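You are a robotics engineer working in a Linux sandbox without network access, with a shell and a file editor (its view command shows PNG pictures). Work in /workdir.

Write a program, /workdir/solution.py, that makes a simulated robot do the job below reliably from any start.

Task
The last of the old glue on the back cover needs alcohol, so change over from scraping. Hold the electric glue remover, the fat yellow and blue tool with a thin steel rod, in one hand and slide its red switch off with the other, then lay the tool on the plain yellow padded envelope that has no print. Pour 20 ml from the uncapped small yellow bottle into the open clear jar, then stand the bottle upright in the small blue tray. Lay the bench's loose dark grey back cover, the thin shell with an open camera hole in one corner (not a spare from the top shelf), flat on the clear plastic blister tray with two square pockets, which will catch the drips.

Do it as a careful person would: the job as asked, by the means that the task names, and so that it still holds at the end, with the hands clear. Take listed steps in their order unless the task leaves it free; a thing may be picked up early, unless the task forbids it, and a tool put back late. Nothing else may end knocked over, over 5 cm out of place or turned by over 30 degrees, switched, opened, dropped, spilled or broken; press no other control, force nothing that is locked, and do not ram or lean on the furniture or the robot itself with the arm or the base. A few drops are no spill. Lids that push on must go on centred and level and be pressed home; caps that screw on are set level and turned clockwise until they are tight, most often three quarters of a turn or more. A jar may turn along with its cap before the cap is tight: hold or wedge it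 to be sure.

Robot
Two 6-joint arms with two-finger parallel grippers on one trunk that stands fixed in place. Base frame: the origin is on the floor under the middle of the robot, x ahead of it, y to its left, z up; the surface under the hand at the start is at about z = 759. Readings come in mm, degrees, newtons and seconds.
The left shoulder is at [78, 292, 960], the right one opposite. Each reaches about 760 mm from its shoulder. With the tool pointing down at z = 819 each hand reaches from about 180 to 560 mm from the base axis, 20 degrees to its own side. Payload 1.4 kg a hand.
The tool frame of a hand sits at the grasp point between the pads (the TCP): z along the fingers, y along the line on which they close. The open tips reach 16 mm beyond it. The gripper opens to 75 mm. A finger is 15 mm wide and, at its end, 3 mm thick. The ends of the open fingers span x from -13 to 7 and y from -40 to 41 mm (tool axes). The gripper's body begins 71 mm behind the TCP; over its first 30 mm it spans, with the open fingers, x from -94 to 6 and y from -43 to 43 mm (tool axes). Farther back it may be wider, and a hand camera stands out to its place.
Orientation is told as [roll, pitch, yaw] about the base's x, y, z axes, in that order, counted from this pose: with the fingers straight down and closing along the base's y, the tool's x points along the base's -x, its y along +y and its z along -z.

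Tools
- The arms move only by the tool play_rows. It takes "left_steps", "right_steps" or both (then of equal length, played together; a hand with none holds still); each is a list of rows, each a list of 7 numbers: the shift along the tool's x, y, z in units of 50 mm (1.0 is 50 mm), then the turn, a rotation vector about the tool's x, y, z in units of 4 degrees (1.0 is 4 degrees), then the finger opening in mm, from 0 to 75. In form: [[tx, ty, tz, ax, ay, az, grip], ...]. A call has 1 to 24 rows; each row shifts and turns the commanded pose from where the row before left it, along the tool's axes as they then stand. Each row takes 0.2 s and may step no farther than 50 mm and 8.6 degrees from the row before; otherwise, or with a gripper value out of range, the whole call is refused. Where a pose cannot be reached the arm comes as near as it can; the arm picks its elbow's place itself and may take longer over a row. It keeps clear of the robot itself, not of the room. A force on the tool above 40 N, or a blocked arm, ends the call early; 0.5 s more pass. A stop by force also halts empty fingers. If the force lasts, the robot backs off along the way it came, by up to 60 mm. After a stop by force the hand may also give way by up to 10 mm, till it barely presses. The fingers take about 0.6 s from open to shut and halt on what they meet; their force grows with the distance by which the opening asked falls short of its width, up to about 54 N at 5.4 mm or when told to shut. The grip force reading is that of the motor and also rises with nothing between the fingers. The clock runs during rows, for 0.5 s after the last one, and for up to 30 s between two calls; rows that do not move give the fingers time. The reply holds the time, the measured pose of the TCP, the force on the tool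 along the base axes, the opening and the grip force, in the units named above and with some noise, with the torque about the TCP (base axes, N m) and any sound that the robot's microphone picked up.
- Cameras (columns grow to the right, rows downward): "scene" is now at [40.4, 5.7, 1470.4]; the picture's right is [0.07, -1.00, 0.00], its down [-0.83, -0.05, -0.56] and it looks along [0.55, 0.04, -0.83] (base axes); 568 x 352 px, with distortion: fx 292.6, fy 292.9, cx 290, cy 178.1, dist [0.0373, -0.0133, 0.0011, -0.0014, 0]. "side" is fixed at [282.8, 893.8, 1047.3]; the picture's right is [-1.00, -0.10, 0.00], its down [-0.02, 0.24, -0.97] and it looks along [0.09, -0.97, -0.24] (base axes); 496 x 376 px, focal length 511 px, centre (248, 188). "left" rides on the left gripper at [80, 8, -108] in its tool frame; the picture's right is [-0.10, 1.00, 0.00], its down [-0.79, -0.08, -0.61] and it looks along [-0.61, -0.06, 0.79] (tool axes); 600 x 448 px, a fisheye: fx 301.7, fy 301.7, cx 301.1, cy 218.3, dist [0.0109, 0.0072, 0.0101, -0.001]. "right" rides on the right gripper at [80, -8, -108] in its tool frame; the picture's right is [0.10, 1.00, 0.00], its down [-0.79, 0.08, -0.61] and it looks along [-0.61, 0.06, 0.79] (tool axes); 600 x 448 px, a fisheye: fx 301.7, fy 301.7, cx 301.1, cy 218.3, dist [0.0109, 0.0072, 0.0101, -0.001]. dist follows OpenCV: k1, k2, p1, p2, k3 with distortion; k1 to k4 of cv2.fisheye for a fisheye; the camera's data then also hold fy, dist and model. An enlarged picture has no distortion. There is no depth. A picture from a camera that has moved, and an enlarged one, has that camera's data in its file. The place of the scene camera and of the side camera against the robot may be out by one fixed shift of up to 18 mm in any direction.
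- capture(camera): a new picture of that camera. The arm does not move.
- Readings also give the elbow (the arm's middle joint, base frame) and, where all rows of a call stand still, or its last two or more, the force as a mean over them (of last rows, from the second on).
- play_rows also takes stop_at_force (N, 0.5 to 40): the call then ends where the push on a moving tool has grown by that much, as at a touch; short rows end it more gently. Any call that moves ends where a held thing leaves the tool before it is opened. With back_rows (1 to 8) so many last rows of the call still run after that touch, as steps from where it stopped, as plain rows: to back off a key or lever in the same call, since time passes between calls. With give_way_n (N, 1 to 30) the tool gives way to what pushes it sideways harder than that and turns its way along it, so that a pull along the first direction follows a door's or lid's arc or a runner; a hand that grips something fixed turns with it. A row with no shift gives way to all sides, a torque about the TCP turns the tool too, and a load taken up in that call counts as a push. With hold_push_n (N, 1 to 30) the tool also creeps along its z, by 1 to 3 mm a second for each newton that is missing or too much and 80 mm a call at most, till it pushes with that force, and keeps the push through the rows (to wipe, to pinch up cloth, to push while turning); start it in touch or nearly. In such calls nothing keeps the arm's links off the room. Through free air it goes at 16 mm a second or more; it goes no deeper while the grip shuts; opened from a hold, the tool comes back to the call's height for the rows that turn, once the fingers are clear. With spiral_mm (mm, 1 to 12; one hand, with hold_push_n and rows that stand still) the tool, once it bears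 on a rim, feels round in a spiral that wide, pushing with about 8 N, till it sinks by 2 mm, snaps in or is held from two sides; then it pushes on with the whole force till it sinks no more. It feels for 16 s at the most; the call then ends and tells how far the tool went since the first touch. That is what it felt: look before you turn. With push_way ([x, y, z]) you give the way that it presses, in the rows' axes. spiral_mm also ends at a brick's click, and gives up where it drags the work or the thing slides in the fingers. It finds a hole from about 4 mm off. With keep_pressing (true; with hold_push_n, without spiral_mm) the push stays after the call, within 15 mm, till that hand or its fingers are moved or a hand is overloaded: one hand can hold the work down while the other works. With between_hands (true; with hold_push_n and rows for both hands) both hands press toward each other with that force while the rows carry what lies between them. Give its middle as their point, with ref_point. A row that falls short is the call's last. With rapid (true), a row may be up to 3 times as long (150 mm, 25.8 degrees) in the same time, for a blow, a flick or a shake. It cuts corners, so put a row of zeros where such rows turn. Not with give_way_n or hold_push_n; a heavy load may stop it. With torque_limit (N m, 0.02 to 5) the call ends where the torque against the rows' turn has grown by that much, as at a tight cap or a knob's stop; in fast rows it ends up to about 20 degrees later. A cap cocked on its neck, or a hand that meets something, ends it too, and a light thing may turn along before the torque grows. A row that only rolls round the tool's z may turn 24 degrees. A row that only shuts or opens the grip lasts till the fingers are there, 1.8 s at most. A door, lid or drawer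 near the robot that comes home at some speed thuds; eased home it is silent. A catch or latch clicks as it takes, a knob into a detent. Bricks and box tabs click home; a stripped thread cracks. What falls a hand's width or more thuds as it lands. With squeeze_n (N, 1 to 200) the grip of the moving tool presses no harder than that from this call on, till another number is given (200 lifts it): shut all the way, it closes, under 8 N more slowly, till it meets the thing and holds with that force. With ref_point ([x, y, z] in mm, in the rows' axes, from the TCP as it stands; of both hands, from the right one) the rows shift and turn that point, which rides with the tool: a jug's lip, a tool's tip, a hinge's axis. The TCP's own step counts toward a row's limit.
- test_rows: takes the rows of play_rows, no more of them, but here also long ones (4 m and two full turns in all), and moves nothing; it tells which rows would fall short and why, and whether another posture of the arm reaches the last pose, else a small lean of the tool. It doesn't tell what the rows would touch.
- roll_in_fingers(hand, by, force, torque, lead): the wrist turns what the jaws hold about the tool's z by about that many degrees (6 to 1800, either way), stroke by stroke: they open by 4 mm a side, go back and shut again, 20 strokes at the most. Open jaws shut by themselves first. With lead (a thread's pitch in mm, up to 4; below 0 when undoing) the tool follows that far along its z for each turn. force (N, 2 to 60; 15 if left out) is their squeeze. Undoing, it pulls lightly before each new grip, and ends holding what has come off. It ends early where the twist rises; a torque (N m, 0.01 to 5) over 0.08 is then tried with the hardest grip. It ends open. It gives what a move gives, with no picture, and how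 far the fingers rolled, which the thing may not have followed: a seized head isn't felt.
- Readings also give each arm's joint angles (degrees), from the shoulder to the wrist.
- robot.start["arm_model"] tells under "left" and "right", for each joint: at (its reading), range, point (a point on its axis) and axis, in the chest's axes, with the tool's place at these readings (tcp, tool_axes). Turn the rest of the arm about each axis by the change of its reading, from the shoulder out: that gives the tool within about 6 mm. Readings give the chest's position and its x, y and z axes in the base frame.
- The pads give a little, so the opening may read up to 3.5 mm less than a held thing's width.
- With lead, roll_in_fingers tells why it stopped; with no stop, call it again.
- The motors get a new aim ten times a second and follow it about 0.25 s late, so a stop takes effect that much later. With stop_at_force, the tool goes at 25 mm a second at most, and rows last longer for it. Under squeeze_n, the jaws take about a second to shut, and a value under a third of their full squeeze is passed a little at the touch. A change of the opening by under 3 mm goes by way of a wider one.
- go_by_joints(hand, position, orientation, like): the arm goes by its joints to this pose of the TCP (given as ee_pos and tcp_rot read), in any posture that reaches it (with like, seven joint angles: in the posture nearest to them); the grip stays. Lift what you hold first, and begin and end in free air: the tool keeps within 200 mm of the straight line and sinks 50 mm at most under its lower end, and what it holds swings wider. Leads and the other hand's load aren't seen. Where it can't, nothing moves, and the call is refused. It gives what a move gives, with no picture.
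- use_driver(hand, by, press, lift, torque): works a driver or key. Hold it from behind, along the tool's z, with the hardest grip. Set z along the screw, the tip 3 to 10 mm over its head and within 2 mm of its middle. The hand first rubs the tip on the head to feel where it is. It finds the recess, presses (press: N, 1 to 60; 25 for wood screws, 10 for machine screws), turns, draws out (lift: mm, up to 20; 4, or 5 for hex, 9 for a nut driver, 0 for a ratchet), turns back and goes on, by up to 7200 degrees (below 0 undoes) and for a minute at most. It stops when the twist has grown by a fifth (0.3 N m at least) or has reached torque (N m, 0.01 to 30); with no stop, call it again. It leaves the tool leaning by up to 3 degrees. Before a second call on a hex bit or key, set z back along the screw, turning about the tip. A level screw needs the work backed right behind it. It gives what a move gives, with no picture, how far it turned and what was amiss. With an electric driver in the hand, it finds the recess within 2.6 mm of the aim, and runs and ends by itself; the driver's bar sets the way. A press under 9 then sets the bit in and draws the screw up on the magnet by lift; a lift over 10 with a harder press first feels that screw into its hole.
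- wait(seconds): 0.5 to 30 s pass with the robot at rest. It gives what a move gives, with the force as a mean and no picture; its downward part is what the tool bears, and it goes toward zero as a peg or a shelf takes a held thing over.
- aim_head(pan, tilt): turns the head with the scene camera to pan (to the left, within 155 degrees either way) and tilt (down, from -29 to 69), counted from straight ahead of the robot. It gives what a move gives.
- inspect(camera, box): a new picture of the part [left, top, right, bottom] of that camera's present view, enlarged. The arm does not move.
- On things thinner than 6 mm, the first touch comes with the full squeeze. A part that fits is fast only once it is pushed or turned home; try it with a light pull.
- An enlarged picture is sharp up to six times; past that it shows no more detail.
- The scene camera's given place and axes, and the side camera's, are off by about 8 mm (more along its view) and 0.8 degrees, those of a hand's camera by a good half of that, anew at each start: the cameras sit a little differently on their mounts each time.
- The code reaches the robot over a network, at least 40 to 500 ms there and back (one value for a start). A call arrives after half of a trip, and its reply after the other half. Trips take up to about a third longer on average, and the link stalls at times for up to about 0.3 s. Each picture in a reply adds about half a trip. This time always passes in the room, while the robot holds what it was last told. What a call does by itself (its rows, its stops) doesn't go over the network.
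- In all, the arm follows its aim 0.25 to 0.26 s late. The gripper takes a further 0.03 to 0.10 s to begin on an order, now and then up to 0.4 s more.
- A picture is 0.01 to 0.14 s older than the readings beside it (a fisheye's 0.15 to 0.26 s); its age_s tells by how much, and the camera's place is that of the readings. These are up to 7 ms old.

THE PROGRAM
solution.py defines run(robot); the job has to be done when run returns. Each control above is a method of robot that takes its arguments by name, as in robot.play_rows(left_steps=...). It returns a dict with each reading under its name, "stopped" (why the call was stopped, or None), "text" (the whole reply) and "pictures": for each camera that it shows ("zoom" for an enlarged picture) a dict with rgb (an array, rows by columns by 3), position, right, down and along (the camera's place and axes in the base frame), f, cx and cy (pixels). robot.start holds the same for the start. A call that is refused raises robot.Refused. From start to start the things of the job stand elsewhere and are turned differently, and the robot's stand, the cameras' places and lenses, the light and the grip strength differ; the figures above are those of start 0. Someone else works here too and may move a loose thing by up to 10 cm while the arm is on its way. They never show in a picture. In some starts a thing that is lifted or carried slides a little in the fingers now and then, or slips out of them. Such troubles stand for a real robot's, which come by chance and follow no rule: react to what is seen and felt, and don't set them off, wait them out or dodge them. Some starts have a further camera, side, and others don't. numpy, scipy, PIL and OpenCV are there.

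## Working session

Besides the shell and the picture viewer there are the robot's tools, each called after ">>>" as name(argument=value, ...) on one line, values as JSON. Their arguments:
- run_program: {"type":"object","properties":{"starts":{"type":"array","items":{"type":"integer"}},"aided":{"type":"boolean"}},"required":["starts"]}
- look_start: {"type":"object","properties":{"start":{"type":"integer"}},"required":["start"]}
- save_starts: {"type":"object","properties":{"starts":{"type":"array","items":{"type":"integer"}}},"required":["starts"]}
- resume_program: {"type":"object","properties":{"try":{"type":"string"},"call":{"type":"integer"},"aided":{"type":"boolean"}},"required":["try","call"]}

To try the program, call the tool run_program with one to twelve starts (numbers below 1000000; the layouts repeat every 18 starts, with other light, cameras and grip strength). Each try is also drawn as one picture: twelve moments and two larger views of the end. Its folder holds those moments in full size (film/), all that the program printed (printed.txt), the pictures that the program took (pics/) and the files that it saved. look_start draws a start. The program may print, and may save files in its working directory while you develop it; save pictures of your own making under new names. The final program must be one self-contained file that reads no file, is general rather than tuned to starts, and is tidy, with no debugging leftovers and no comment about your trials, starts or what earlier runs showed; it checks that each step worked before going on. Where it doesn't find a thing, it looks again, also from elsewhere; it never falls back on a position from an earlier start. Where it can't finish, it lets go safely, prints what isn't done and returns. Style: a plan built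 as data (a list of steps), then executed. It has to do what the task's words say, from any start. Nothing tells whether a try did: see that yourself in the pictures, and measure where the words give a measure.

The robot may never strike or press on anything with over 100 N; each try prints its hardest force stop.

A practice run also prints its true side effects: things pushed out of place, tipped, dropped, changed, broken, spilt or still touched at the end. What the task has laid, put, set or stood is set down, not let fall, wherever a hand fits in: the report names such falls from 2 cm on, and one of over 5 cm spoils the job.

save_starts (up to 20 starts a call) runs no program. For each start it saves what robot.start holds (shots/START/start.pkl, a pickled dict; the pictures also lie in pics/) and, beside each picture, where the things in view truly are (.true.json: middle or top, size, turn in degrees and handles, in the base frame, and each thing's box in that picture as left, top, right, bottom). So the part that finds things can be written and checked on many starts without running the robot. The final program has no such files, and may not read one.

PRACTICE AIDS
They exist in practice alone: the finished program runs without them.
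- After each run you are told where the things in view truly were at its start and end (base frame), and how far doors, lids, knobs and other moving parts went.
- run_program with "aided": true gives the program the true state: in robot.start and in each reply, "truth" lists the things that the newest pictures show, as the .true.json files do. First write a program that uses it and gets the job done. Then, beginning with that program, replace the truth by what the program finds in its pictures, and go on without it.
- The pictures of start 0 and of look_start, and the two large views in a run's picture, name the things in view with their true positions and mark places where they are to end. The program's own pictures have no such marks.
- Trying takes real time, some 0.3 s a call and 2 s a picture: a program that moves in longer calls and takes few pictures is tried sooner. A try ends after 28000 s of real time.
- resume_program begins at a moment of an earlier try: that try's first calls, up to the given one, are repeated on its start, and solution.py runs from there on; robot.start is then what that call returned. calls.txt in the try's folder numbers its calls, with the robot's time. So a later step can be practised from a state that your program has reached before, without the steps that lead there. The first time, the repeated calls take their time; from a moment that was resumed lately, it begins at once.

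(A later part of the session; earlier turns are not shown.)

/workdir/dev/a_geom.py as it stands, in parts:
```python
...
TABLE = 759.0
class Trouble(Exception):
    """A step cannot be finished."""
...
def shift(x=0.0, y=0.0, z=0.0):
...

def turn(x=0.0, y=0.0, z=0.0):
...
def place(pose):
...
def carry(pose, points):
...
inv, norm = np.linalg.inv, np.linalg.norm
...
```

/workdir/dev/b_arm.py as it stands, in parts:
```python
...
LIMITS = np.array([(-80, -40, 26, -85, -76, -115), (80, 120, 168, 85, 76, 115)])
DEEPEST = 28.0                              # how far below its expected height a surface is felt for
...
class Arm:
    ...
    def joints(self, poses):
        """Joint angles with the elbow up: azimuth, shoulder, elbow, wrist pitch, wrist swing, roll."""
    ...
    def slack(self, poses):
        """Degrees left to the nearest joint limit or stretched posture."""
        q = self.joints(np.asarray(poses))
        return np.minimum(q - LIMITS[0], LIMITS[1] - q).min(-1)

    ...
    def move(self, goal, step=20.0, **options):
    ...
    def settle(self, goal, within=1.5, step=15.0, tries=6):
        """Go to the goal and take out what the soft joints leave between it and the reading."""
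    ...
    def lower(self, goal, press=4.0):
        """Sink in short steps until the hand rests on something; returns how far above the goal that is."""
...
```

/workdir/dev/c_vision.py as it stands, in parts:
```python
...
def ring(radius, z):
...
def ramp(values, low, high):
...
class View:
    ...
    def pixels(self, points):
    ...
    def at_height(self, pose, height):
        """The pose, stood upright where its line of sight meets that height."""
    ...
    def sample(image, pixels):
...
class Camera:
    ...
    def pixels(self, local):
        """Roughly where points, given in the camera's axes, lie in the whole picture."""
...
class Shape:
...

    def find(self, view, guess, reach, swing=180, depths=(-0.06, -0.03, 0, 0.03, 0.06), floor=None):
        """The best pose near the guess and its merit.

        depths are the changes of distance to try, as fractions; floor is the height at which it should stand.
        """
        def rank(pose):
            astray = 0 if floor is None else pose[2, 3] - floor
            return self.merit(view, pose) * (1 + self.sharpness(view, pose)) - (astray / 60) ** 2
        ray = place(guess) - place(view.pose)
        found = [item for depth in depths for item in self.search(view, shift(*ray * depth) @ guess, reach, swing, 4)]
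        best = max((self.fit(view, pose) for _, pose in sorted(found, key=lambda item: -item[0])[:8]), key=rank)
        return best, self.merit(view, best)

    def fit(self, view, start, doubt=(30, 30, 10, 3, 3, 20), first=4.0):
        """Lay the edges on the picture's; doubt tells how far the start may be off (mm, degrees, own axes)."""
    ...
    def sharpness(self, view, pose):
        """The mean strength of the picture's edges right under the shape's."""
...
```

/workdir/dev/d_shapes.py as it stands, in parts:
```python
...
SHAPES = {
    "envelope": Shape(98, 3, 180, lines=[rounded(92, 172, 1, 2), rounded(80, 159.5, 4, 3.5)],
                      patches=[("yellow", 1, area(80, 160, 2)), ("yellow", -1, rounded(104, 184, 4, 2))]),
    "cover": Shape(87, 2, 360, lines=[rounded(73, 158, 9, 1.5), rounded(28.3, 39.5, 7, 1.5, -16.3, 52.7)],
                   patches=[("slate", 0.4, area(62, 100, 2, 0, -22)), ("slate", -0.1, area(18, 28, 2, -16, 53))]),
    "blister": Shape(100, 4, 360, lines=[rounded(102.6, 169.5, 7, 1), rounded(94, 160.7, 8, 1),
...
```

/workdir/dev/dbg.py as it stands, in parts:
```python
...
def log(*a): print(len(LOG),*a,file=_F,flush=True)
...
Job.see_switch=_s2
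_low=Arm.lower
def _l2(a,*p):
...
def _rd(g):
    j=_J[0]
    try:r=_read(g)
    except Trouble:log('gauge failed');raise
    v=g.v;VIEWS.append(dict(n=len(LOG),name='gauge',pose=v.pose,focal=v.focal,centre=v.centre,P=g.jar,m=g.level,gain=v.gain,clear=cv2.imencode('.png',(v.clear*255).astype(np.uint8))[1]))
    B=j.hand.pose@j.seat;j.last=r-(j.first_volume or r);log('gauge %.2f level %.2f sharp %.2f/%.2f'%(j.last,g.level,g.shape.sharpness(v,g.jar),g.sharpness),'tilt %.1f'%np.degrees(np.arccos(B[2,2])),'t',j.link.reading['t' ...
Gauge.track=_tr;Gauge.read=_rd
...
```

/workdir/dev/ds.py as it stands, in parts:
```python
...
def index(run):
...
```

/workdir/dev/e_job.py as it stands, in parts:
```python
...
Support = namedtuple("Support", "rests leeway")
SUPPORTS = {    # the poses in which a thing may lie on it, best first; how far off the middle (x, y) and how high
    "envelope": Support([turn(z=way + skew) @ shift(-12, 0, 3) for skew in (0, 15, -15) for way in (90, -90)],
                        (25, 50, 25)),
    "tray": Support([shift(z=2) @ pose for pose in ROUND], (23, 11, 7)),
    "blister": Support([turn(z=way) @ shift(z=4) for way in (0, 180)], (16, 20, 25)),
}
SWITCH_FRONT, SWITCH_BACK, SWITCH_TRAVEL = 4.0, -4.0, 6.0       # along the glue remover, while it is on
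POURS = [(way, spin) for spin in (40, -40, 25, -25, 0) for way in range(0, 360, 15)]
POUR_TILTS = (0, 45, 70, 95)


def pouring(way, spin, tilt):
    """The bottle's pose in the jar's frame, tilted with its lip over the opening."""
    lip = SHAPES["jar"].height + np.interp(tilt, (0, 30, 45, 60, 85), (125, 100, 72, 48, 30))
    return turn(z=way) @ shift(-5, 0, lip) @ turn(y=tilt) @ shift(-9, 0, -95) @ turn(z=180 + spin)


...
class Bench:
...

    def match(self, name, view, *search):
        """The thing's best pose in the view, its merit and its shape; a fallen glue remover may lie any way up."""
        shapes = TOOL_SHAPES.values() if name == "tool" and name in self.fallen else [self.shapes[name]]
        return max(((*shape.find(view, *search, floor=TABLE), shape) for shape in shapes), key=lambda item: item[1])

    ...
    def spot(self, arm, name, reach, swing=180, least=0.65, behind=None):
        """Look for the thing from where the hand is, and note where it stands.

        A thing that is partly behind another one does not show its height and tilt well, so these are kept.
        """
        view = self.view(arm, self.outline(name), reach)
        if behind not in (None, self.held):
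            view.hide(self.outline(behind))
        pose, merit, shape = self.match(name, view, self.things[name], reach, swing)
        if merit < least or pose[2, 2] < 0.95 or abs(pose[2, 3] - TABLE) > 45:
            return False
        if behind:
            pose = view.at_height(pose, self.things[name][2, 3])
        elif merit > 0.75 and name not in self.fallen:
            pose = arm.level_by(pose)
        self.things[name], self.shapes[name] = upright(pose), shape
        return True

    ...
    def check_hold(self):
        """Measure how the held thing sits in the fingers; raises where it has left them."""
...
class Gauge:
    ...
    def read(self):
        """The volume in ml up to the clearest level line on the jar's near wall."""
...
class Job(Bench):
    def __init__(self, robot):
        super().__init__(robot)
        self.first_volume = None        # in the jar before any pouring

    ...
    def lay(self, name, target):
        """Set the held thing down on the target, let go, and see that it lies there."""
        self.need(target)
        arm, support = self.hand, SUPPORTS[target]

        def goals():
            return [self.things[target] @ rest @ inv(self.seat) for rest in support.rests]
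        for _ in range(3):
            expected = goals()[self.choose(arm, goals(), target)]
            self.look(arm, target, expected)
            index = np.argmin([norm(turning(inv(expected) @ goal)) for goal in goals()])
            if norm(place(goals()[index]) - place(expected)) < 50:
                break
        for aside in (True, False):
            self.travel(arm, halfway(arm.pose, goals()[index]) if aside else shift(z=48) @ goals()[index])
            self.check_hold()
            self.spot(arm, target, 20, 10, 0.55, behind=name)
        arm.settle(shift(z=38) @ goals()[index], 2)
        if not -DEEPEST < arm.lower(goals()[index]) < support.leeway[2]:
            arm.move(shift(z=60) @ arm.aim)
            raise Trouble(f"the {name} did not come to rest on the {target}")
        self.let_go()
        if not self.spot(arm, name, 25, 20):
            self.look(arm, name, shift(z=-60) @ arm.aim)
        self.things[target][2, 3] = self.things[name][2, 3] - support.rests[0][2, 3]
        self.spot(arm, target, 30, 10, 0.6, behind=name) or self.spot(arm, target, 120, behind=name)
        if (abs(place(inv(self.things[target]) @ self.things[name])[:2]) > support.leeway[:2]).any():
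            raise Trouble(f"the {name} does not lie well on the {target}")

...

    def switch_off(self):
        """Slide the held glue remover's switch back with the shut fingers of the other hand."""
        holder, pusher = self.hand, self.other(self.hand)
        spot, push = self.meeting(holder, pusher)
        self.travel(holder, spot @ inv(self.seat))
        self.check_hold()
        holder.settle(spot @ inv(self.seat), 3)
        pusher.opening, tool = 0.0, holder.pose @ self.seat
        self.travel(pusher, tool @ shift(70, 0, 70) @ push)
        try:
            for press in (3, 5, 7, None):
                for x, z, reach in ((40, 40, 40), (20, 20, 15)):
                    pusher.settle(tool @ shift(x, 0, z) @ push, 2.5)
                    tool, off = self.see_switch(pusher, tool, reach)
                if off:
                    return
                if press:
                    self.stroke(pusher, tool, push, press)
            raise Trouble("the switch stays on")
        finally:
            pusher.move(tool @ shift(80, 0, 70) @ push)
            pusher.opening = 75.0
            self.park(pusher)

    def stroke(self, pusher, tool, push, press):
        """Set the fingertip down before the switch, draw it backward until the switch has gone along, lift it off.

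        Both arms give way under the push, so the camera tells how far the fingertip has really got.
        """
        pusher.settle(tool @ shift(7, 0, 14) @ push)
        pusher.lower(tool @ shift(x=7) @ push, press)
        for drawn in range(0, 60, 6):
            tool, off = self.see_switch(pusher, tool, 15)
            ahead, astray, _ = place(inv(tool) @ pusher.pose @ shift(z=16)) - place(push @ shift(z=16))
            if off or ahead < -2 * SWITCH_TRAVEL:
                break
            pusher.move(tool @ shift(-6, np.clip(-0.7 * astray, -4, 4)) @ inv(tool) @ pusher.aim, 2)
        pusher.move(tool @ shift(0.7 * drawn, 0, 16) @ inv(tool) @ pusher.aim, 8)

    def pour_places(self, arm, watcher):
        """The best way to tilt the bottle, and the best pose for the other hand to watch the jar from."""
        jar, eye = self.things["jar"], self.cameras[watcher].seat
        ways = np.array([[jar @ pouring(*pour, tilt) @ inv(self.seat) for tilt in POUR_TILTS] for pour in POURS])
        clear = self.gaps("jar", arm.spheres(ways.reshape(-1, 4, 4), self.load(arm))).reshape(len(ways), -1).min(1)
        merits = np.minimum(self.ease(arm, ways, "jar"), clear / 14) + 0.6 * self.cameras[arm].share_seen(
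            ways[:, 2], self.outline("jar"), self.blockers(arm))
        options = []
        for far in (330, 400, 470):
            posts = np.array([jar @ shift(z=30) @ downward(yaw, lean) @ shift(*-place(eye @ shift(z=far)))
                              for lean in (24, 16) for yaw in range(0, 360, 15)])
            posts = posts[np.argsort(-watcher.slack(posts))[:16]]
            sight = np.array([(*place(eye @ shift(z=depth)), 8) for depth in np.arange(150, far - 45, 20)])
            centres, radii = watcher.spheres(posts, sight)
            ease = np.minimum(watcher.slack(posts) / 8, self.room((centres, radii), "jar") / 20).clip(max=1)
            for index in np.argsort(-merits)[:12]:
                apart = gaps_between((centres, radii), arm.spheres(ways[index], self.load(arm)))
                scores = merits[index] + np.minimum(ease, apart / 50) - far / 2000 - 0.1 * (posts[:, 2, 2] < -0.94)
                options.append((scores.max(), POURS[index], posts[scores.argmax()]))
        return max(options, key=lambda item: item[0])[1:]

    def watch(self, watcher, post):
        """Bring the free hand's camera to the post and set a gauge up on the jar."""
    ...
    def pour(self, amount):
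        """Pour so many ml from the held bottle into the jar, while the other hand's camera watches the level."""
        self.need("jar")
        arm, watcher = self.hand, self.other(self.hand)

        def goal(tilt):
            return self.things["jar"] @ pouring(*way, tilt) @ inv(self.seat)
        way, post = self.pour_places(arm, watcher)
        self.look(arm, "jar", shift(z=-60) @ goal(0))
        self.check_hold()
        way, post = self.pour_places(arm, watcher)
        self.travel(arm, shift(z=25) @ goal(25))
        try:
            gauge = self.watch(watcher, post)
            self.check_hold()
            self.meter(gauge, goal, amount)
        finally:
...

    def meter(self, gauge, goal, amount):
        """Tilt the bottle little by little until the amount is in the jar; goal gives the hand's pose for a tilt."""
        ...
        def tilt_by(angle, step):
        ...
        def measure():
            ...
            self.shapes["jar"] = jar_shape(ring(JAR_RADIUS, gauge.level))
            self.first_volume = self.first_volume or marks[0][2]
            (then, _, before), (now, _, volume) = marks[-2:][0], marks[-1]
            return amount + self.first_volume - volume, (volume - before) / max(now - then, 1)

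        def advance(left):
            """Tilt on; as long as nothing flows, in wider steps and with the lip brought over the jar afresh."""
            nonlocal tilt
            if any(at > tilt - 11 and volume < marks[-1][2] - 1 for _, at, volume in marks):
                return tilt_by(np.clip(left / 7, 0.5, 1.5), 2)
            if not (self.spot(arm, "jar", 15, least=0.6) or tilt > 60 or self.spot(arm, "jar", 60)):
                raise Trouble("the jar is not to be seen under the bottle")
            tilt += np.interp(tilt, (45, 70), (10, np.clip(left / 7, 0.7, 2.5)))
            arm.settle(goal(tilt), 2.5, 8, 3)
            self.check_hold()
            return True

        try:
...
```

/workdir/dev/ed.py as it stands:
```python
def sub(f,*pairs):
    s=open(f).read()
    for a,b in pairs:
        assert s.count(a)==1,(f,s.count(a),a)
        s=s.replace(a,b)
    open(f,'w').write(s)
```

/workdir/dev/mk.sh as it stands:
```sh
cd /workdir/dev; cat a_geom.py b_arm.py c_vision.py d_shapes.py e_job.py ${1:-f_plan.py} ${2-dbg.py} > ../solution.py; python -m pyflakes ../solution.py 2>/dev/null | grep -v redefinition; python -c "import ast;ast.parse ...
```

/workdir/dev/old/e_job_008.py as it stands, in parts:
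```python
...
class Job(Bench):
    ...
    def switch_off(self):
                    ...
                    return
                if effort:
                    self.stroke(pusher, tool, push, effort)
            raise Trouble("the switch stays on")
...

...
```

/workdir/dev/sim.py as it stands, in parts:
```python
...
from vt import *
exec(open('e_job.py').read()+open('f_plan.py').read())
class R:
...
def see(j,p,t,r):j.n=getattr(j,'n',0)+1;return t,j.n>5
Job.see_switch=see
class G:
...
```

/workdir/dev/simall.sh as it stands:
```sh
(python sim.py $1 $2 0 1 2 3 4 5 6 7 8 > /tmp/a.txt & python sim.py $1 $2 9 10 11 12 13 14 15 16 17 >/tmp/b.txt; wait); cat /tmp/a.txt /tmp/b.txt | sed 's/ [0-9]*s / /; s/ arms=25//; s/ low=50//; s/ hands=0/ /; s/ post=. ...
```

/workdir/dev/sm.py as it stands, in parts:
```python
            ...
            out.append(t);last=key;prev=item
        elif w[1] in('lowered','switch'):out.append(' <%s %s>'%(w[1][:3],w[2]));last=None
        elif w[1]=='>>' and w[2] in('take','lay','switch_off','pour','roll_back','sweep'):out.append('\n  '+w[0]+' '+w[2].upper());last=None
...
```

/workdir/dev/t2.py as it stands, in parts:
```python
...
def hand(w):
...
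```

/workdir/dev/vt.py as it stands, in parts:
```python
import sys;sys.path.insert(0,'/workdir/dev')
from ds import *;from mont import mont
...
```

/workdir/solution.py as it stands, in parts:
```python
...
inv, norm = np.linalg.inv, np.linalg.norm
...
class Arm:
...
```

```bash
cd /workdir/dev; cat > /tmp/e1.py <<'E'
import sys;sys.path.insert(0,'/workdir/dev')
from ed import sub
sub('b_arm.py',('''        """Degrees left to the nearest joint limit or stretched posture."""
        q = self.joints(np.asarray(poses))
        return np.minimum(q - LIMITS[0], LIMITS[1] - q).min(-1)''','''        """Degrees left to the nearest joint limit; those of a nearly straight elbow give little reach."""
        q = self.joints(np.asarray(poses))
        return np.minimum((q - LIMITS[0]) * [1, 1, 0.5, 1, 1, 1], LIMITS[1] - q).min(-1)'''))
sub('c_vision.py',('floor=None):\n        """The best pose near','floor=(TABLE, np.inf)):\n        """The best pose near'),
('''floor is the height at which it should stand.''','''floor is the height at which it should stand,
        with its doubt.'''),
('''            astray = 0 if floor is None else pose[2, 3] - floor
            return self.merit(view, pose) * (1 + self.sharpness(view, pose)) - (astray / 60) ** 2
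''','''            return self.merit(view, pose) * (1 + self.sharpness(view, pose)) - ((pose[2, 3] - floor[0]) / floor[1]) ** 2
'''),
('''        best = max((self.fit(view, pose) for _, pose in sorted(found, key=lambda item: -item[0])[:8]), key=rank)
''','''        fits = [self.fit(view, pose) for _, pose in sorted(found, key=lambda item: -item[0])[:8]]
        best = max(fits + [self.fit(view, guess, (8, 8, 5, 2, 2, 3))], key=rank)
'''))
sub('e_job.py',
('how far off the middle (x, y) and how high','how far off the middle (x, y) it may end'),
('''for way in (90, -90)],
                        (25, 50, 25)),''','''for way in (90, -90)],
                        (25, 50)),'''),('(23, 11, 7)','(21, 9)'),('(16, 20, 25)','(16, 20)'),
('''def match(self, name, view, *search):''','''def match(self, name, view, *search, floor=(TABLE, 60)):'''),
('*search, floor=TABLE), shape)','*search, floor=floor), shape)'),
('''        pose, merit, shape = self.match(name, view, self.things[name], reach, swing)
''','''        floor = (self.things[name][2, 3], 30) if behind else (TABLE, 60)
        pose, merit, shape = self.match(name, view, self.things[name], reach, swing, floor=floor)
'''),
('''        if behind:
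            pose = view.at_height(pose, self.things[name][2, 3])
        elif merit > 0.75 and name not in self.fallen:''','''        if behind and merit < 0.9:
            pose = view.at_height(pose, floor[0])
        elif merit > 0.75 and not behind and name not in self.fallen:'''),
('''            return [self.things[target] @ rest @ inv(self.seat) for rest in support.rests]
''','''            return [self.things[target] @ rest @ inv(self.seat) for rest in support.rests]

        def astray(pose):
            return (abs(place(inv(self.things[target]) @ pose)[:2]) > support.leeway).any()
'''),
('''        if not -DEEPEST < arm.lower(goals()[index]) < support.leeway[2]:
''','''        height = arm.lower(goals()[index])
        self.spot(arm, target, 12, 10, 0.55, behind=name)
        if abs(height) > DEEPEST or astray(arm.pose @ self.seat):
'''),
('''        self.spot(arm, target, 30, 10, 0.6, behind=name) or self.spot(arm, target, 120, behind=name)
        if (abs(place(inv(self.things[target]) @ self.things[name])[:2]) > support.leeway[:2]).any():
''','''        if not self.spot(arm, target, 30, 10, 0.6, behind=name):
            self.spot(arm, target, 120, behind=name)
        if astray(self.things[name]):
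'''),
('SWITCH_FRONT, SWITCH_BACK, SWITCH_TRAVEL = 4.0, -4.0, 6.0       # along the glue remover, while it is on\n',
 'SWITCH_FRONT, SWITCH_BACK, SWITCH_TRAVEL = 4.0, -4.0, 6.0       # along the glue remover, while it is on\nLAMP = (-36.5, 0, 25)\n'),
('''            for press in (3, 5, 7, None):''','''            for effort in (1, 2, 3, None):'''),
('''                if press:
                    self.stroke(pusher, tool, push, press)''','''                if effort:
                    self.stroke(pusher, tool, push, effort)'''),
('''    def switch_off(self):''','''    def lamp_lit(self, pusher, tool):
        """Whether the glue remover's lamp, a white spot in a faint green glow, shows."""
        view = self.view(pusher, carry(tool, SHAPES["tool"].points), 15)
        red, green, blue = cv2.split(view.rgb)
        white = ramp(np.minimum(red, blue), 0.55, 0.7)
        glow = ramp(green - np.maximum(red, blue), 0.02, 0.06) * ramp(green, 0.35, 0.25)
        both = cv2.GaussianBlur(white, (0, 0), 4) * cv2.GaussianBlur(glow, (0, 0), 4)
        around = np.vstack([ring(radius, 0) for radius in range(1, 22)]) + LAMP
        return view.sample(both, view.pixels(carry(tool, around))).max() > 0.035

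    def switch_off(self):'''),
)
s=open('e_job.py').read()
a=s.index('    def stroke(');b=s.index('    def pour_places')
s=s[:a]+'''    def stroke(self, pusher, tool, push, effort):
        """Set the fingertip down before the switch, draw it backward until the lamp goes out, and lift it off.

        Both arms give way under the push, so the way that is asked is far longer than the switch's.
        """
        seat, start = inv(self.hand.pose) @ tool, shift(x=7) @ push
        pusher.settle(tool @ shift(z=14) @ start)
        pusher.lower(tool @ start, 1 + 2 * effort)
        for drawn in range(6, 66, 6):
            ahead, astray, _ = place(inv(self.hand.pose @ seat) @ pusher.pose) - place(start)
            pusher.move(tool @ shift(-6, np.clip(-0.7 * astray, -4, 4)) @ inv(tool) @ pusher.aim, 2)
            if ahead < -30 or drawn >= 15 * effort and not self.lamp_lit(pusher, self.hand.pose @ seat):
                break
        pusher.move(tool @ shift(0.5 * drawn, 0, 16) @ inv(tool) @ pusher.aim, 8)

'''+s[b:]
open('e_job.py','w').write(s)
sub('e_job.py',
('''(125, 100, 72, 48, 30))
    return turn(z=way) @ shift(-5, 0, lip) @ turn(y=tilt) @ shift(-9, 0, -95) @ turn(z=180 + spin)''',
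'''(125, 100, 72, 46, 24))
    return turn(z=way) @ shift(-13, 0, lip) @ turn(y=tilt) @ shift(*-LIP) @ turn(z=180 + spin)'''),
('''POUR_TILTS = (0, 45, 70, 95)
''','''POUR_TILTS = (0, 45, 70, 95)
LIP = np.array([9.0, 0.0, 95.0])
'''),
('''with its lip over the opening."""''','''with its lip so far short of the middle as the stream carries."""'''),
('self.first_volume = None        # in the jar before any pouring','self.first_volumes = []         # read in the jar before any pouring'),
('''            self.first_volume = self.first_volume or marks[0][2]
            (then, _, before), (now, _, volume) = marks[-2:][0], marks[-1]
            return amount + self.first_volume - volume,''','''            (then, _, before), (now, _, volume) = marks[-2:][0], marks[-1]
            self.first_volumes = [*self.first_volumes, volume][:5]
            return amount + np.median(self.first_volumes) - volume,'''),
('''            """Tilt on; as long as nothing flows, in wider steps and with the lip brought over the jar afresh."""
            nonlocal tilt
            if any(at > tilt - 11 and volume < marks[-1][2] - 1 for _, at, volume in marks):
                return tilt_by(np.clip(left / 7, 0.5, 1.5), 2)
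            if not (self.spot(arm, "jar", 15, least=0.6) or tilt > 60 or self.spot(arm, "jar", 60)):
                raise Trouble("the jar is not to be seen under the bottle")
            tilt += np.interp(tilt, (45, 70), (10, np.clip(left / 7, 0.7, 2.5)))
            arm.settle(goal(tilt), 2.5, 8, 3)
            self.check_hold()
            return True
''','''            """Tilt on; as long as nothing flows, with the lip brought over the jar afresh, at first in wide steps."""
            nonlocal tilt
            if not any(at > tilt - 11 and volume < marks[-1][2] - 1.5 for _, at, volume in marks):
                self.check_hold()
                if not (self.spot(arm, "jar", 15, least=0.6) or tilt > 60 or self.spot(arm, "jar", 60)):
                    raise Trouble("the jar is not to be seen under the bottle")
                if tilt < 68:
                    tilt += np.interp(tilt, (45, 65), (10, 5))
                    arm.settle(goal(tilt), 2.5, 8, 3)
                    return True
                wanted, real = (carry(pose @ self.seat, LIP * [0, 0, 1]) for pose in (goal(tilt), arm.pose))
                arm.aim = shift(*(0.6 * (wanted - real)).clip(-6, 6)) @ arm.aim
            return tilt_by(np.clip(left / 7, 0.5, 1.5), 2)
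'''))
E
python3 /tmp/e1.py; grep -n "def tilt_by" -A6 e_job.py
```

```text
527:        def tilt_by(angle, step):
528-            nonlocal tilt
529-            stops = tilt + np.linspace(0, angle, int(abs(angle) / step) + 2)[1:]
530-            path, tilt = [goal(stop) @ inv(goal(tilt)) @ arm.aim for stop in stops], tilt + angle
531-            return arm.follow(path)
532-
533-        def measure():
```

```bash
cd /workdir/dev; cat > /tmp/e2.py <<'E'
import sys;sys.path.insert(0,'/workdir/dev')
from ed import sub
sub('e_job.py',
('LIP = np.array([9.0, 0.0, 95.0])\n','MOUTH = np.array([0.0, 0.0, 95.0])      # of the bottle\n'),
('shift(*-LIP)','shift(-9) @ shift(*-MOUTH)'),
('''                wanted, real = (carry(pose @ self.seat, LIP * [0, 0, 1]) for pose in (goal(tilt), arm.pose))
                arm.aim = shift(*(0.6 * (wanted - real)).clip(-6, 6)) @ arm.aim
''','''                gap = carry(goal(tilt) @ self.seat, MOUTH) - carry(arm.pose @ self.seat, MOUTH)
                if norm(gap) > 3:
                    arm.move(shift(*0.6 * gap.clip(-10, 10)) @ arm.aim, 4)
'''),
('''            gauge = self.watch(watcher, post)
            self.check_hold()
            self.meter(gauge, goal, amount)''','''            self.meter(self.watch(watcher, post), goal, amount)'''))
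sub('dbg.py',('r-(j.first_volume or r)','r-np.median(j.first_volumes or [r])'),
('_low=Arm.lower','''_ll=Job.lamp_lit
def _l3(j,p,t):
    r=_ll(j,p,t);log('lamp',str(r)[0],'tip',place(inv(t)@p.pose@shift(z=16)));return r
Job.lamp_lit=_l3
_low=Arm.lower'''))
sub('sim.py',('Job.see_switch=see','Job.see_switch=see;Job.lamp_lit=lambda *a:False'))
sub('sm.py',("in('lowered','switch')","in('lowered','switch','lamp')"))
E
python3 /tmp/e2.py; sh mk.sh; awk 'length>120' ../solution.py | head -5 | cut -c1-150; sh simall.sh 0 0
```

```text
    LOG.append((control,a,{k:v for k,v in r.items() if k!='pictures'},{c:{k:v for k,v in p.items() if k!='rgb'} for c,p in r.get('pictures',{}).items(
    extra=[l for l in r['text'].split('\n') if l.split(':')[0] not in r or l.startswith('sound')] if control=='play_rows' else []
    log('   mv',a.name[0],[f.function for f in _i.stack(0)[1:4] if f.function not in('move','w')][0],len(path),'at',place(a.pose),'lag',place(a.pose)-
def _name(s): return next((k for k,v in [*SHAPES.items(),*(('tool%d'%r,t) for r,t in TOOL_SHAPES.items())] if v is s),'jar' if s.height==64 else 'fing
    for u in view.pixels(s.dots(P,view)[:,:3]): cv2.circle(im,tuple(int(x*8) for x in np.clip(u,-1e3,1e4)),7,(0,255,0),-1,cv2.LINE_AA,3)
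0 slack=10 room=18 seen=78 (llr) bl=0(100 72 30 36 )
1 slack=12 room=18 seen=70 (llr) bl=0(96 49 18 40 )
2 slack=13 room=18 seen=69 (llr) bl=0(93 47 19 41 )
3 slack=7 room=18 seen=67 (llr) bl=0(100 47 24 30 )
4 slack=8 room=18 seen=69 (llr) bl=0(93 49 19 40 )
5 slack=7 room=10(lay:None:grip/let_go>jar) seen=59 (llr) bl=0(99 60 11 29 )
6 slack=9 room=18 seen=69 (llr) bl=0(100 43 19 41 )
7 slack=9 room=10(take:None:settle>jar) seen=69 (llr) bl=0(93 49 19 41 )
8 slack=8 room=17 seen=78 (llr) bl=0(100 72 27 36 )
9 slack=5 room=18 seen=70 (llr) bl=0(96 49 18 40 )
10 slack=12 room=17 seen=69 (llr) bl=0(92 47 19 41 )
11 slack=11 room=17 seen=78 (lrr) bl=0(92 60 30 35 )
12 slack=11 room=18 seen=69 (llr) bl=0(93 47 19 41 )
13 slack=10 room=18 seen=59 (llr) bl=0(99 60 10 29 )
14 slack=9 room=8(take:None:settle>jar) seen=69 (llr) bl=0(100 46 12 40 )
15 slack=10 room=14(take:bottle:grip>tray) seen=69 (lrr) bl=0(92 47 19 41 )
16 slack=11 room=18 seen=68 (llr) bl=0(100 47 11 41 )
17 slack=10 room=18 seen=69 (llr) bl=0(92 47 19 41 )
```

>>> run_program(starts=[6,14,9,20,21,23])

```text
start 6: the program ran to its end; ended at 616 s after 406 calls; force stops 0; side effects: none; picture: runs/010_start6/film.png
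truly, at the start (base frame, mm): electric glue remover middle [533.0, 229.0, 772.0], turned -38.0 degrees; glue remover switch middle [532.0, 229.0, 787.0], slid to 6.0 (shut 0.0, open 6.0); wide padded envelope middle [271.0, 395.0, 761.0], turned 140.0 degrees; yellow needle bottle middle [411.0, 56.0, 806.0], turned -106.0 degrees; alcohol jar middle [381.0, 168.0, 791.0], turned -165.0 degrees; screw tray middle [276.0, 153.0, 765.0], turned 55.0 degrees; phone back cover middle [264.0, -231.0, 760.0], turned -29.0 degrees; two-pocket blister tray middle [405.0, -169.0, 763.0], turned 166.0 degrees; charging cable middle [535.0, -299.0, 764.0]; clamping rubber band middle [645.0, -245.0, 766.0]; rubber-banded phone middle [645.0, -245.0, 766.0], turned -24.0 degrees; replacement screen middle [608.0, -157.0, 761.0], turned -29.0 degrees; glue tube cap middle [680.0, -380.0, 773.0], turned -90.0 degrees; charging board middle [602.0, -45.0, 761.0], turned -94.0 degrees; needle cap middle [450.0, 500.0, 783.0], turned -90.0 degrees; charging plug middle [546.0, 1.0, 767.0], turned -9.0 degrees
truly, at the end (base frame, mm): electric glue remover middle [283.0, 399.0, 774.0], turned 62.0 degrees; wide padded envelope middle [269.0, 397.0, 760.0], turned 139.0 degrees; yellow needle bottle middle [277.0, 153.0, 809.0], turned -85.0 degrees; alcohol jar middle [381.0, 168.0, 791.0], turned -165.0 degrees; screw tray middle [276.0, 153.0, 765.0], turned 55.0 degrees; phone back cover middle [403.0, -175.0, 764.0], turned -15.0 degrees; two-pocket blister tray middle [403.0, -171.0, 761.0], turned 166.0 degrees; glue remover rod middle [319.0, 468.0, 775.0], turned to 1170974.5 degrees (shut 0.0, open 360.0); needle cap middle [450.0, 500.0, 783.0], turned -90.0 degrees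; jar lid middle [450.0, 600.0, 765.0], turned -90.0 degrees; charging cable middle [535.0, -301.0, 762.0]; microfibre cloth middle [598.0, -655.0, 761.0]
truly, parts that move: glue remover switch slides from 0 (shut) to 6 (open) mm: 6 at the start, 0 to 6 on the way, 0 at the end; screwdriver swivel turns from 0 (shut) to 360 (open) degrees: 0 at the start, 0 to 0 on the way, 0 at the end; glue remover rod turns from 0 (shut) to 360 (open) degrees: 284126 at the start, 284126 to 1.17097e+06 on the way, 1.17097e+06 at the end; charging port slides from 0 (shut) to 0 (open) mm: 0 at the start, 0 to 0 on the way, 0 at the end
ml 19.5 calls 406

start 14: the program ran to its end; ended at 609 s after 321 calls; force stops 0; side effects: none; picture: runs/010_start14/film.png
truly, at the start (base frame, mm): electric glue remover middle [633.0, 229.0, 772.0], turned -38.0 degrees; glue remover switch middle [632.0, 229.0, 787.0], slid to 6.0 (shut 0.0, open 6.0); wide padded envelope middle [364.0, 382.0, 761.0], turned -28.0 degrees; yellow needle bottle middle [455.0, 105.0, 806.0], turned -163.0 degrees; alcohol jar middle [517.0, 227.0, 791.0], turned 53.0 degrees; screw tray middle [398.0, 26.0, 765.0], turned -15.0 degrees; phone back cover middle [350.0, -196.0, 760.0], turned -17.0 degrees; two-pocket blister tray middle [531.0, -205.0, 762.0], turned 65.0 degrees; charging cable middle [636.0, -300.0, 763.0]; replacement screen middle [708.0, -157.0, 761.0], turned -29.0 degrees; clamping rubber band middle [745.0, -245.0, 766.0]; rubber-banded phone middle [745.0, -245.0, 766.0], turned -24.0 degrees; glue tube cap middle [780.0, -380.0, 773.0], turned -90.0 degrees; charging plug middle [646.0, 1.0, 767.0], turned -9.0 degrees; charging board middle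 [702.0, -45.0, 761.0], turned -94.0 degrees; glue tube middle [790.0, -117.0, 772.0], turned -66.0 degrees
truly, at the end (base frame, mm): electric glue remover middle [364.0, 378.0, 774.0], turned 62.0 degrees; wide padded envelope middle [364.0, 382.0, 760.0], turned -28.0 degrees; yellow needle bottle middle [399.0, 29.0, 809.0], turned 4.0 degrees; alcohol jar middle [517.0, 227.0, 791.0], turned 53.0 degrees; screw tray middle [398.0, 26.0, 765.0], turned -15.0 degrees; phone back cover middle [540.0, -200.0, 768.0], turned -117.0 degrees; two-pocket blister tray middle [532.0, -205.0, 762.0], turned 65.0 degrees; glue remover rod middle [401.0, 446.0, 775.0], turned to 752535.0 degrees (shut 0.0, open 360.0); needle cap middle [550.0, 500.0, 783.0], turned -90.0 degrees; jar lid middle [550.0, 600.0, 765.0], turned -90.0 degrees
truly, parts that move: glue remover switch slides from 0 (shut) to 6 (open) mm: 6 at the start, 0 to 6 on the way, 0 at the end; screwdriver swivel turns from 0 (shut) to 360 (open) degrees: 0 at the start, 0 to 0 on the way, 0 at the end; glue remover rod turns from 0 (shut) to 360 (open) degrees: 299116 at the start, 299116 to 752535 on the way, 752535 at the end; charging port slides from 0 (shut) to 0 (open) mm: -0 at the start, -0 to -0 on the way, -0 at the end; glue tube nozzle slides from 0 (shut) to 0 (open) mm: -0 at the start, -0 to -0 on the way, -0 at the end
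ml 19.5 calls 321

start 9: the program ran to its end; ended at 445 s after 268 calls; force stops 0; side effects: none; picture: runs/010_start9/film.png
truly, at the start (base frame, mm): electric glue remover middle [683.0, 78.0, 772.0], turned -38.0 degrees; wide padded envelope middle [460.0, 213.0, 761.0], turned -100.0 degrees; yellow needle bottle middle [502.0, -18.0, 806.0], turned 50.0 degrees; alcohol jar middle [445.0, 62.0, 791.0], turned 2.0 degrees; screw tray middle [408.0, -36.0, 765.0], turned -106.0 degrees; phone back cover middle [414.0, -352.0, 760.0], turned -43.0 degrees; two-pocket blister tray middle [579.0, -328.0, 761.0], turned -6.0 degrees; jar lid middle [600.0, 450.0, 765.0], turned -90.0 degrees; needle cap middle [600.0, 350.0, 783.0], turned -90.0 degrees
truly, at the end (base frame, mm): electric glue remover middle [671.0, 81.0, 772.0], turned -41.0 degrees; wide padded envelope middle [460.0, 213.0, 761.0], turned -100.0 degrees; yellow needle bottle middle [400.0, -31.0, 809.0], turned 52.0 degrees; alcohol jar middle [445.0, 62.0, 791.0], turned 2.0 degrees; screw tray middle [406.0, -33.0, 765.0], turned -107.0 degrees; phone back cover middle [585.0, -330.0, 766.0], turned 171.0 degrees; two-pocket blister tray middle [600.0, -323.0, 761.0], turned -2.0 degrees; jar lid middle [600.0, 450.0, 765.0], turned -90.0 degrees; needle cap middle [600.0, 350.0, 783.0], turned -90.0 degrees
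truly, parts that move: glue remover switch slides from 0 (shut) to 6 (open) mm: 6 at the start, 6 to 6 on the way, 6 at the end; glue remover rod turns from 0 (shut) to 360 (open) degrees: 270916 at the start, 270916 to 1.87895e+06 on the way, 1.87895e+06 at the end; screwdriver swivel turns from 0 (shut) to 360 (open) degrees: 0 at the start, 0 to 0 on the way, 0 at the end
29 take the tool is not in the hand
36 take the tool is no longer where it was seen
41 take the tool is no longer where it was seen
41 take there is no clear way within reach
41 take there is no clear way within reach
Not done: slide the glue remover's switch off (there is no clear way within reach)
41 take there is no clear way within reach
41 take there is no clear way within reach
41 take there is no clear way within reach
41 take there is no clear way within reach
41 take there is no clear way within reach
Not done: lay the glue remover on the envelope (there is no clear way within reach)
ml 20.5 calls 268

start 20: the program ran to its end; ended at 442 s after 311 calls; force stops 0; side effects: none; picture: runs/010_start20/film.png
truly, at the start (base frame, mm): electric glue remover middle [583.0, 179.0, 772.0], turned -38.0 degrees; glue remover switch middle [582.0, 179.0, 787.0], slid to 6.0 (shut 0.0, open 6.0); wide padded envelope middle [360.0, 312.0, 761.0], turned -32.0 degrees; yellow needle bottle middle [357.0, -78.0, 806.0], turned -57.0 degrees; alcohol jar middle [413.0, 49.0, 791.0], turned -117.0 degrees; screw tray middle [277.0, 31.0, 765.0], turned 13.0 degrees; phone back cover middle [305.0, -244.0, 760.0], turned -28.0 degrees; two-pocket blister tray middle [451.0, -220.0, 761.0], turned 178.0 degrees; charging cable middle [585.0, -351.0, 762.0]; replacement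 screen middle [658.0, -207.0, 761.0], turned -29.0 degrees; clamping rubber band middle [695.0, -295.0, 766.0]; rubber-banded phone middle [695.0, -295.0, 766.0], turned -24.0 degrees; charging plug middle [596.0, -49.0, 767.0], turned -9.0 degrees; charging board middle [652.0, -95.0, 761.0], turned -94.0 degrees; needle cap middle [500.0, 450.0, 783.0], turned -90.0 degrees; glue tube cap middle [730.0, -430.0, 773.0], turned -90.0 degrees
truly, at the end (base frame, mm): electric glue remover middle [365.0, 305.0, 774.0], turned 59.0 degrees; wide padded envelope middle [366.0, 310.0, 760.0], turned -31.0 degrees; yellow needle bottle middle [276.0, 28.0, 809.0], turned 150.0 degrees; alcohol jar middle [413.0, 49.0, 791.0], turned -117.0 degrees; screw tray middle [277.0, 31.0, 765.0], turned 13.0 degrees; phone back cover middle [451.0, -226.0, 764.0], turned -2.0 degrees; two-pocket blister tray middle [451.0, -222.0, 761.0], turned 178.0 degrees; glue remover rod middle [405.0, 372.0, 775.0], turned to 607518.5 degrees (shut 0.0, open 360.0); needle cap middle [500.0, 450.0, 783.0], turned -90.0 degrees; jar lid middle [500.0, 550.0, 765.0], turned -90.0 degrees; charging cable middle [585.0, -351.0, 762.0]
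truly, parts that move: glue remover switch slides from 0 (shut) to 6 (open) mm: 6 at the start, -0 to 6 on the way, 0 at the end; screwdriver swivel turns from 0 (shut) to 360 (open) degrees: 0 at the start, 0 to 0 on the way, 0 at the end; glue remover rod turns from 0 (shut) to 360 (open) degrees: 264230 at the start, 264230 to 607518 on the way, 607518 at the end; charging port slides from 0 (shut) to 0 (open) mm: -0 at the start, -0 to -0 on the way, -0 at the end
ml 20.2 calls 311

start 21: the program ran to its end; ended at 409 s after 304 calls; force stops 0; side effects: none; picture: runs/010_start21/film.png
truly, at the start (base frame, mm): electric glue remover middle [583.0, 179.0, 772.0], turned -38.0 degrees; glue remover switch middle [582.0, 179.0, 787.0], slid to 6.0 (shut 0.0, open 6.0); wide padded envelope middle [347.0, 313.0, 761.0], turned 78.0 degrees; yellow needle bottle middle [428.0, -133.0, 806.0], turned 128.0 degrees; alcohol jar middle [360.0, 147.0, 791.0], turned 82.0 degrees; screw tray middle [389.0, 3.0, 765.0], turned -169.0 degrees; phone back cover middle [303.0, -103.0, 760.0], turned 72.0 degrees; two-pocket blister tray middle [478.0, -288.0, 761.0], turned -91.0 degrees; charging cable middle [586.0, -347.0, 763.0]; replacement screen middle [658.0, -207.0, 761.0], turned -29.0 degrees; clamping rubber band middle [695.0, -295.0, 766.0]; rubber-banded phone middle [695.0, -295.0, 766.0], turned -24.0 degrees; charging plug middle [596.0, -49.0, 767.0], turned -9.0 degrees; charging board middle [652.0, -95.0, 761.0], turned -94.0 degrees; needle cap middle [500.0, 450.0, 783.0], turned -90.0 degrees; glue tube cap middle [730.0, -430.0, 773.0], turned -90.0 degrees
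truly, at the end (base frame, mm): electric glue remover middle [345.0, 314.0, 774.0], turned -28.0 degrees; wide padded envelope middle [347.0, 313.0, 760.0], turned 78.0 degrees; yellow needle bottle middle [387.0, 3.0, 809.0], turned -32.0 degrees; alcohol jar middle [360.0, 147.0, 791.0], turned 82.0 degrees; screw tray middle [389.0, 3.0, 765.0], turned -169.0 degrees; phone back cover middle [305.0, -102.0, 760.0], turned 73.0 degrees; two-pocket blister tray middle [478.0, -288.0, 761.0], turned -91.0 degrees; needle cap middle [500.0, 450.0, 783.0], turned -90.0 degrees; glue remover rod middle [414.0, 278.0, 775.0], turned to 657431.1 degrees (shut 0.0, open 360.0); jar lid middle [500.0, 550.0, 765.0], turned -90.0 degrees; charging cable middle [586.0, -347.0, 763.0]
truly, parts that move: glue remover switch slides from 0 (shut) to 6 (open) mm: 6 at the start, -0 to 6 on the way, -0 at the end; screwdriver swivel turns from 0 (shut) to 360 (open) degrees: 0 at the start, 0 to 0 on the way, 0 at the end; glue remover rod turns from 0 (shut) to 360 (open) degrees: 267627 at the start, 267627 to 657431 on the way, 657431 at the end; charging port slides from 0 (shut) to 0 (open) mm: -0 at the start, -0 to -0 on the way, -0 at the end
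292 lay there is no clear way within reach
292 lay there is no clear way within reach
292 lay there is no clear way within reach
292 lay there is no clear way within reach
292 lay there is no clear way within reach
Not done: lay the back cover on the blister tray (there is no clear way within reach)
ml 19.7 calls 304

start 23: the program ran to its end; ended at 486 s after 326 calls; force stops 0; side effects: none; picture: runs/010_start23/film.png
truly, at the start (base frame, mm): electric glue remover middle [533.0, 179.0, 772.0], turned -38.0 degrees; glue remover switch middle [532.0, 179.0, 787.0], slid to 6.0 (shut 0.0, open 6.0); wide padded envelope middle [410.0, 338.0, 761.0], turned -59.0 degrees; yellow needle bottle middle [325.0, -120.0, 806.0], turned -22.0 degrees; alcohol jar middle [389.0, -3.0, 791.0], turned 6.0 degrees; screw tray middle [281.0, 7.0, 765.0], turned 104.0 degrees; phone back cover middle [256.0, -235.0, 760.0], turned 169.0 degrees; two-pocket blister tray middle [400.0, -277.0, 761.0], turned 168.0 degrees; charging cable middle [535.0, -351.0, 762.0]; replacement screen middle [608.0, -207.0, 761.0], turned -29.0 degrees; clamping rubber band middle [645.0, -295.0, 766.0]; rubber-banded phone middle [645.0, -295.0, 766.0], turned -24.0 degrees; charging board middle [602.0, -95.0, 761.0], turned -94.0 degrees; charging plug middle [546.0, -49.0, 767.0], turned -9.0 degrees; glue tube cap middle [680.0, -430.0, 773.0], turned -90.0 degrees; needle cap middle [450.0, 450.0, 783.0], turned -90.0 degrees
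truly, at the end (base frame, mm): electric glue remover middle [410.0, 336.0, 774.0], turned 31.0 degrees; glue remover switch middle [404.0, 332.0, 789.0], slid to 0.0 (shut 0.0, open 6.0); wide padded envelope middle [410.0, 338.0, 760.0], turned -59.0 degrees; yellow needle bottle middle [281.0, 10.0, 809.0], turned -30.0 degrees; alcohol jar middle [389.0, -3.0, 791.0], turned 6.0 degrees; screw tray middle [281.0, 7.0, 765.0], turned 104.0 degrees; phone back cover middle [236.0, -236.0, 760.0], turned 158.0 degrees; two-pocket blister tray middle [400.0, -277.0, 761.0], turned 168.0 degrees; needle cap middle [450.0, 450.0, 783.0], turned -90.0 degrees; jar lid middle [450.0, 550.0, 765.0], turned -90.0 degrees; glue remover rod middle [476.0, 375.0, 775.0], turned to 602173.5 degrees (shut 0.0, open 360.0); charging cable middle [535.0, -351.0, 762.0]; solder reel middle [622.0, 600.0, 771.0], turned -90.0 degrees
truly, parts that move: glue remover switch slides from 0 (shut) to 6 (open) mm: 6 at the start, -0 to 6 on the way, 0 at the end; screwdriver swivel turns from 0 (shut) to 360 (open) degrees: 0 at the start, 0 to 0 on the way, 0 at the end; glue remover rod turns from 0 (shut) to 360 (open) degrees: 261534 at the start, 261534 to 602174 on the way, 602174 at the end; charging port slides from 0 (shut) to 0 (open) mm: 0 at the start, 0 to 0 on the way, 0 at the end
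256 take the cover is not in the hand
274 take the cover is not in the hand
293 take the cover is not in the hand
312 take the cover is not in the hand
325 take the cover is not in the hand
Not done: lay the back cover on the blister tray (the cover is not in the hand)
ml 18.9 calls 326
```

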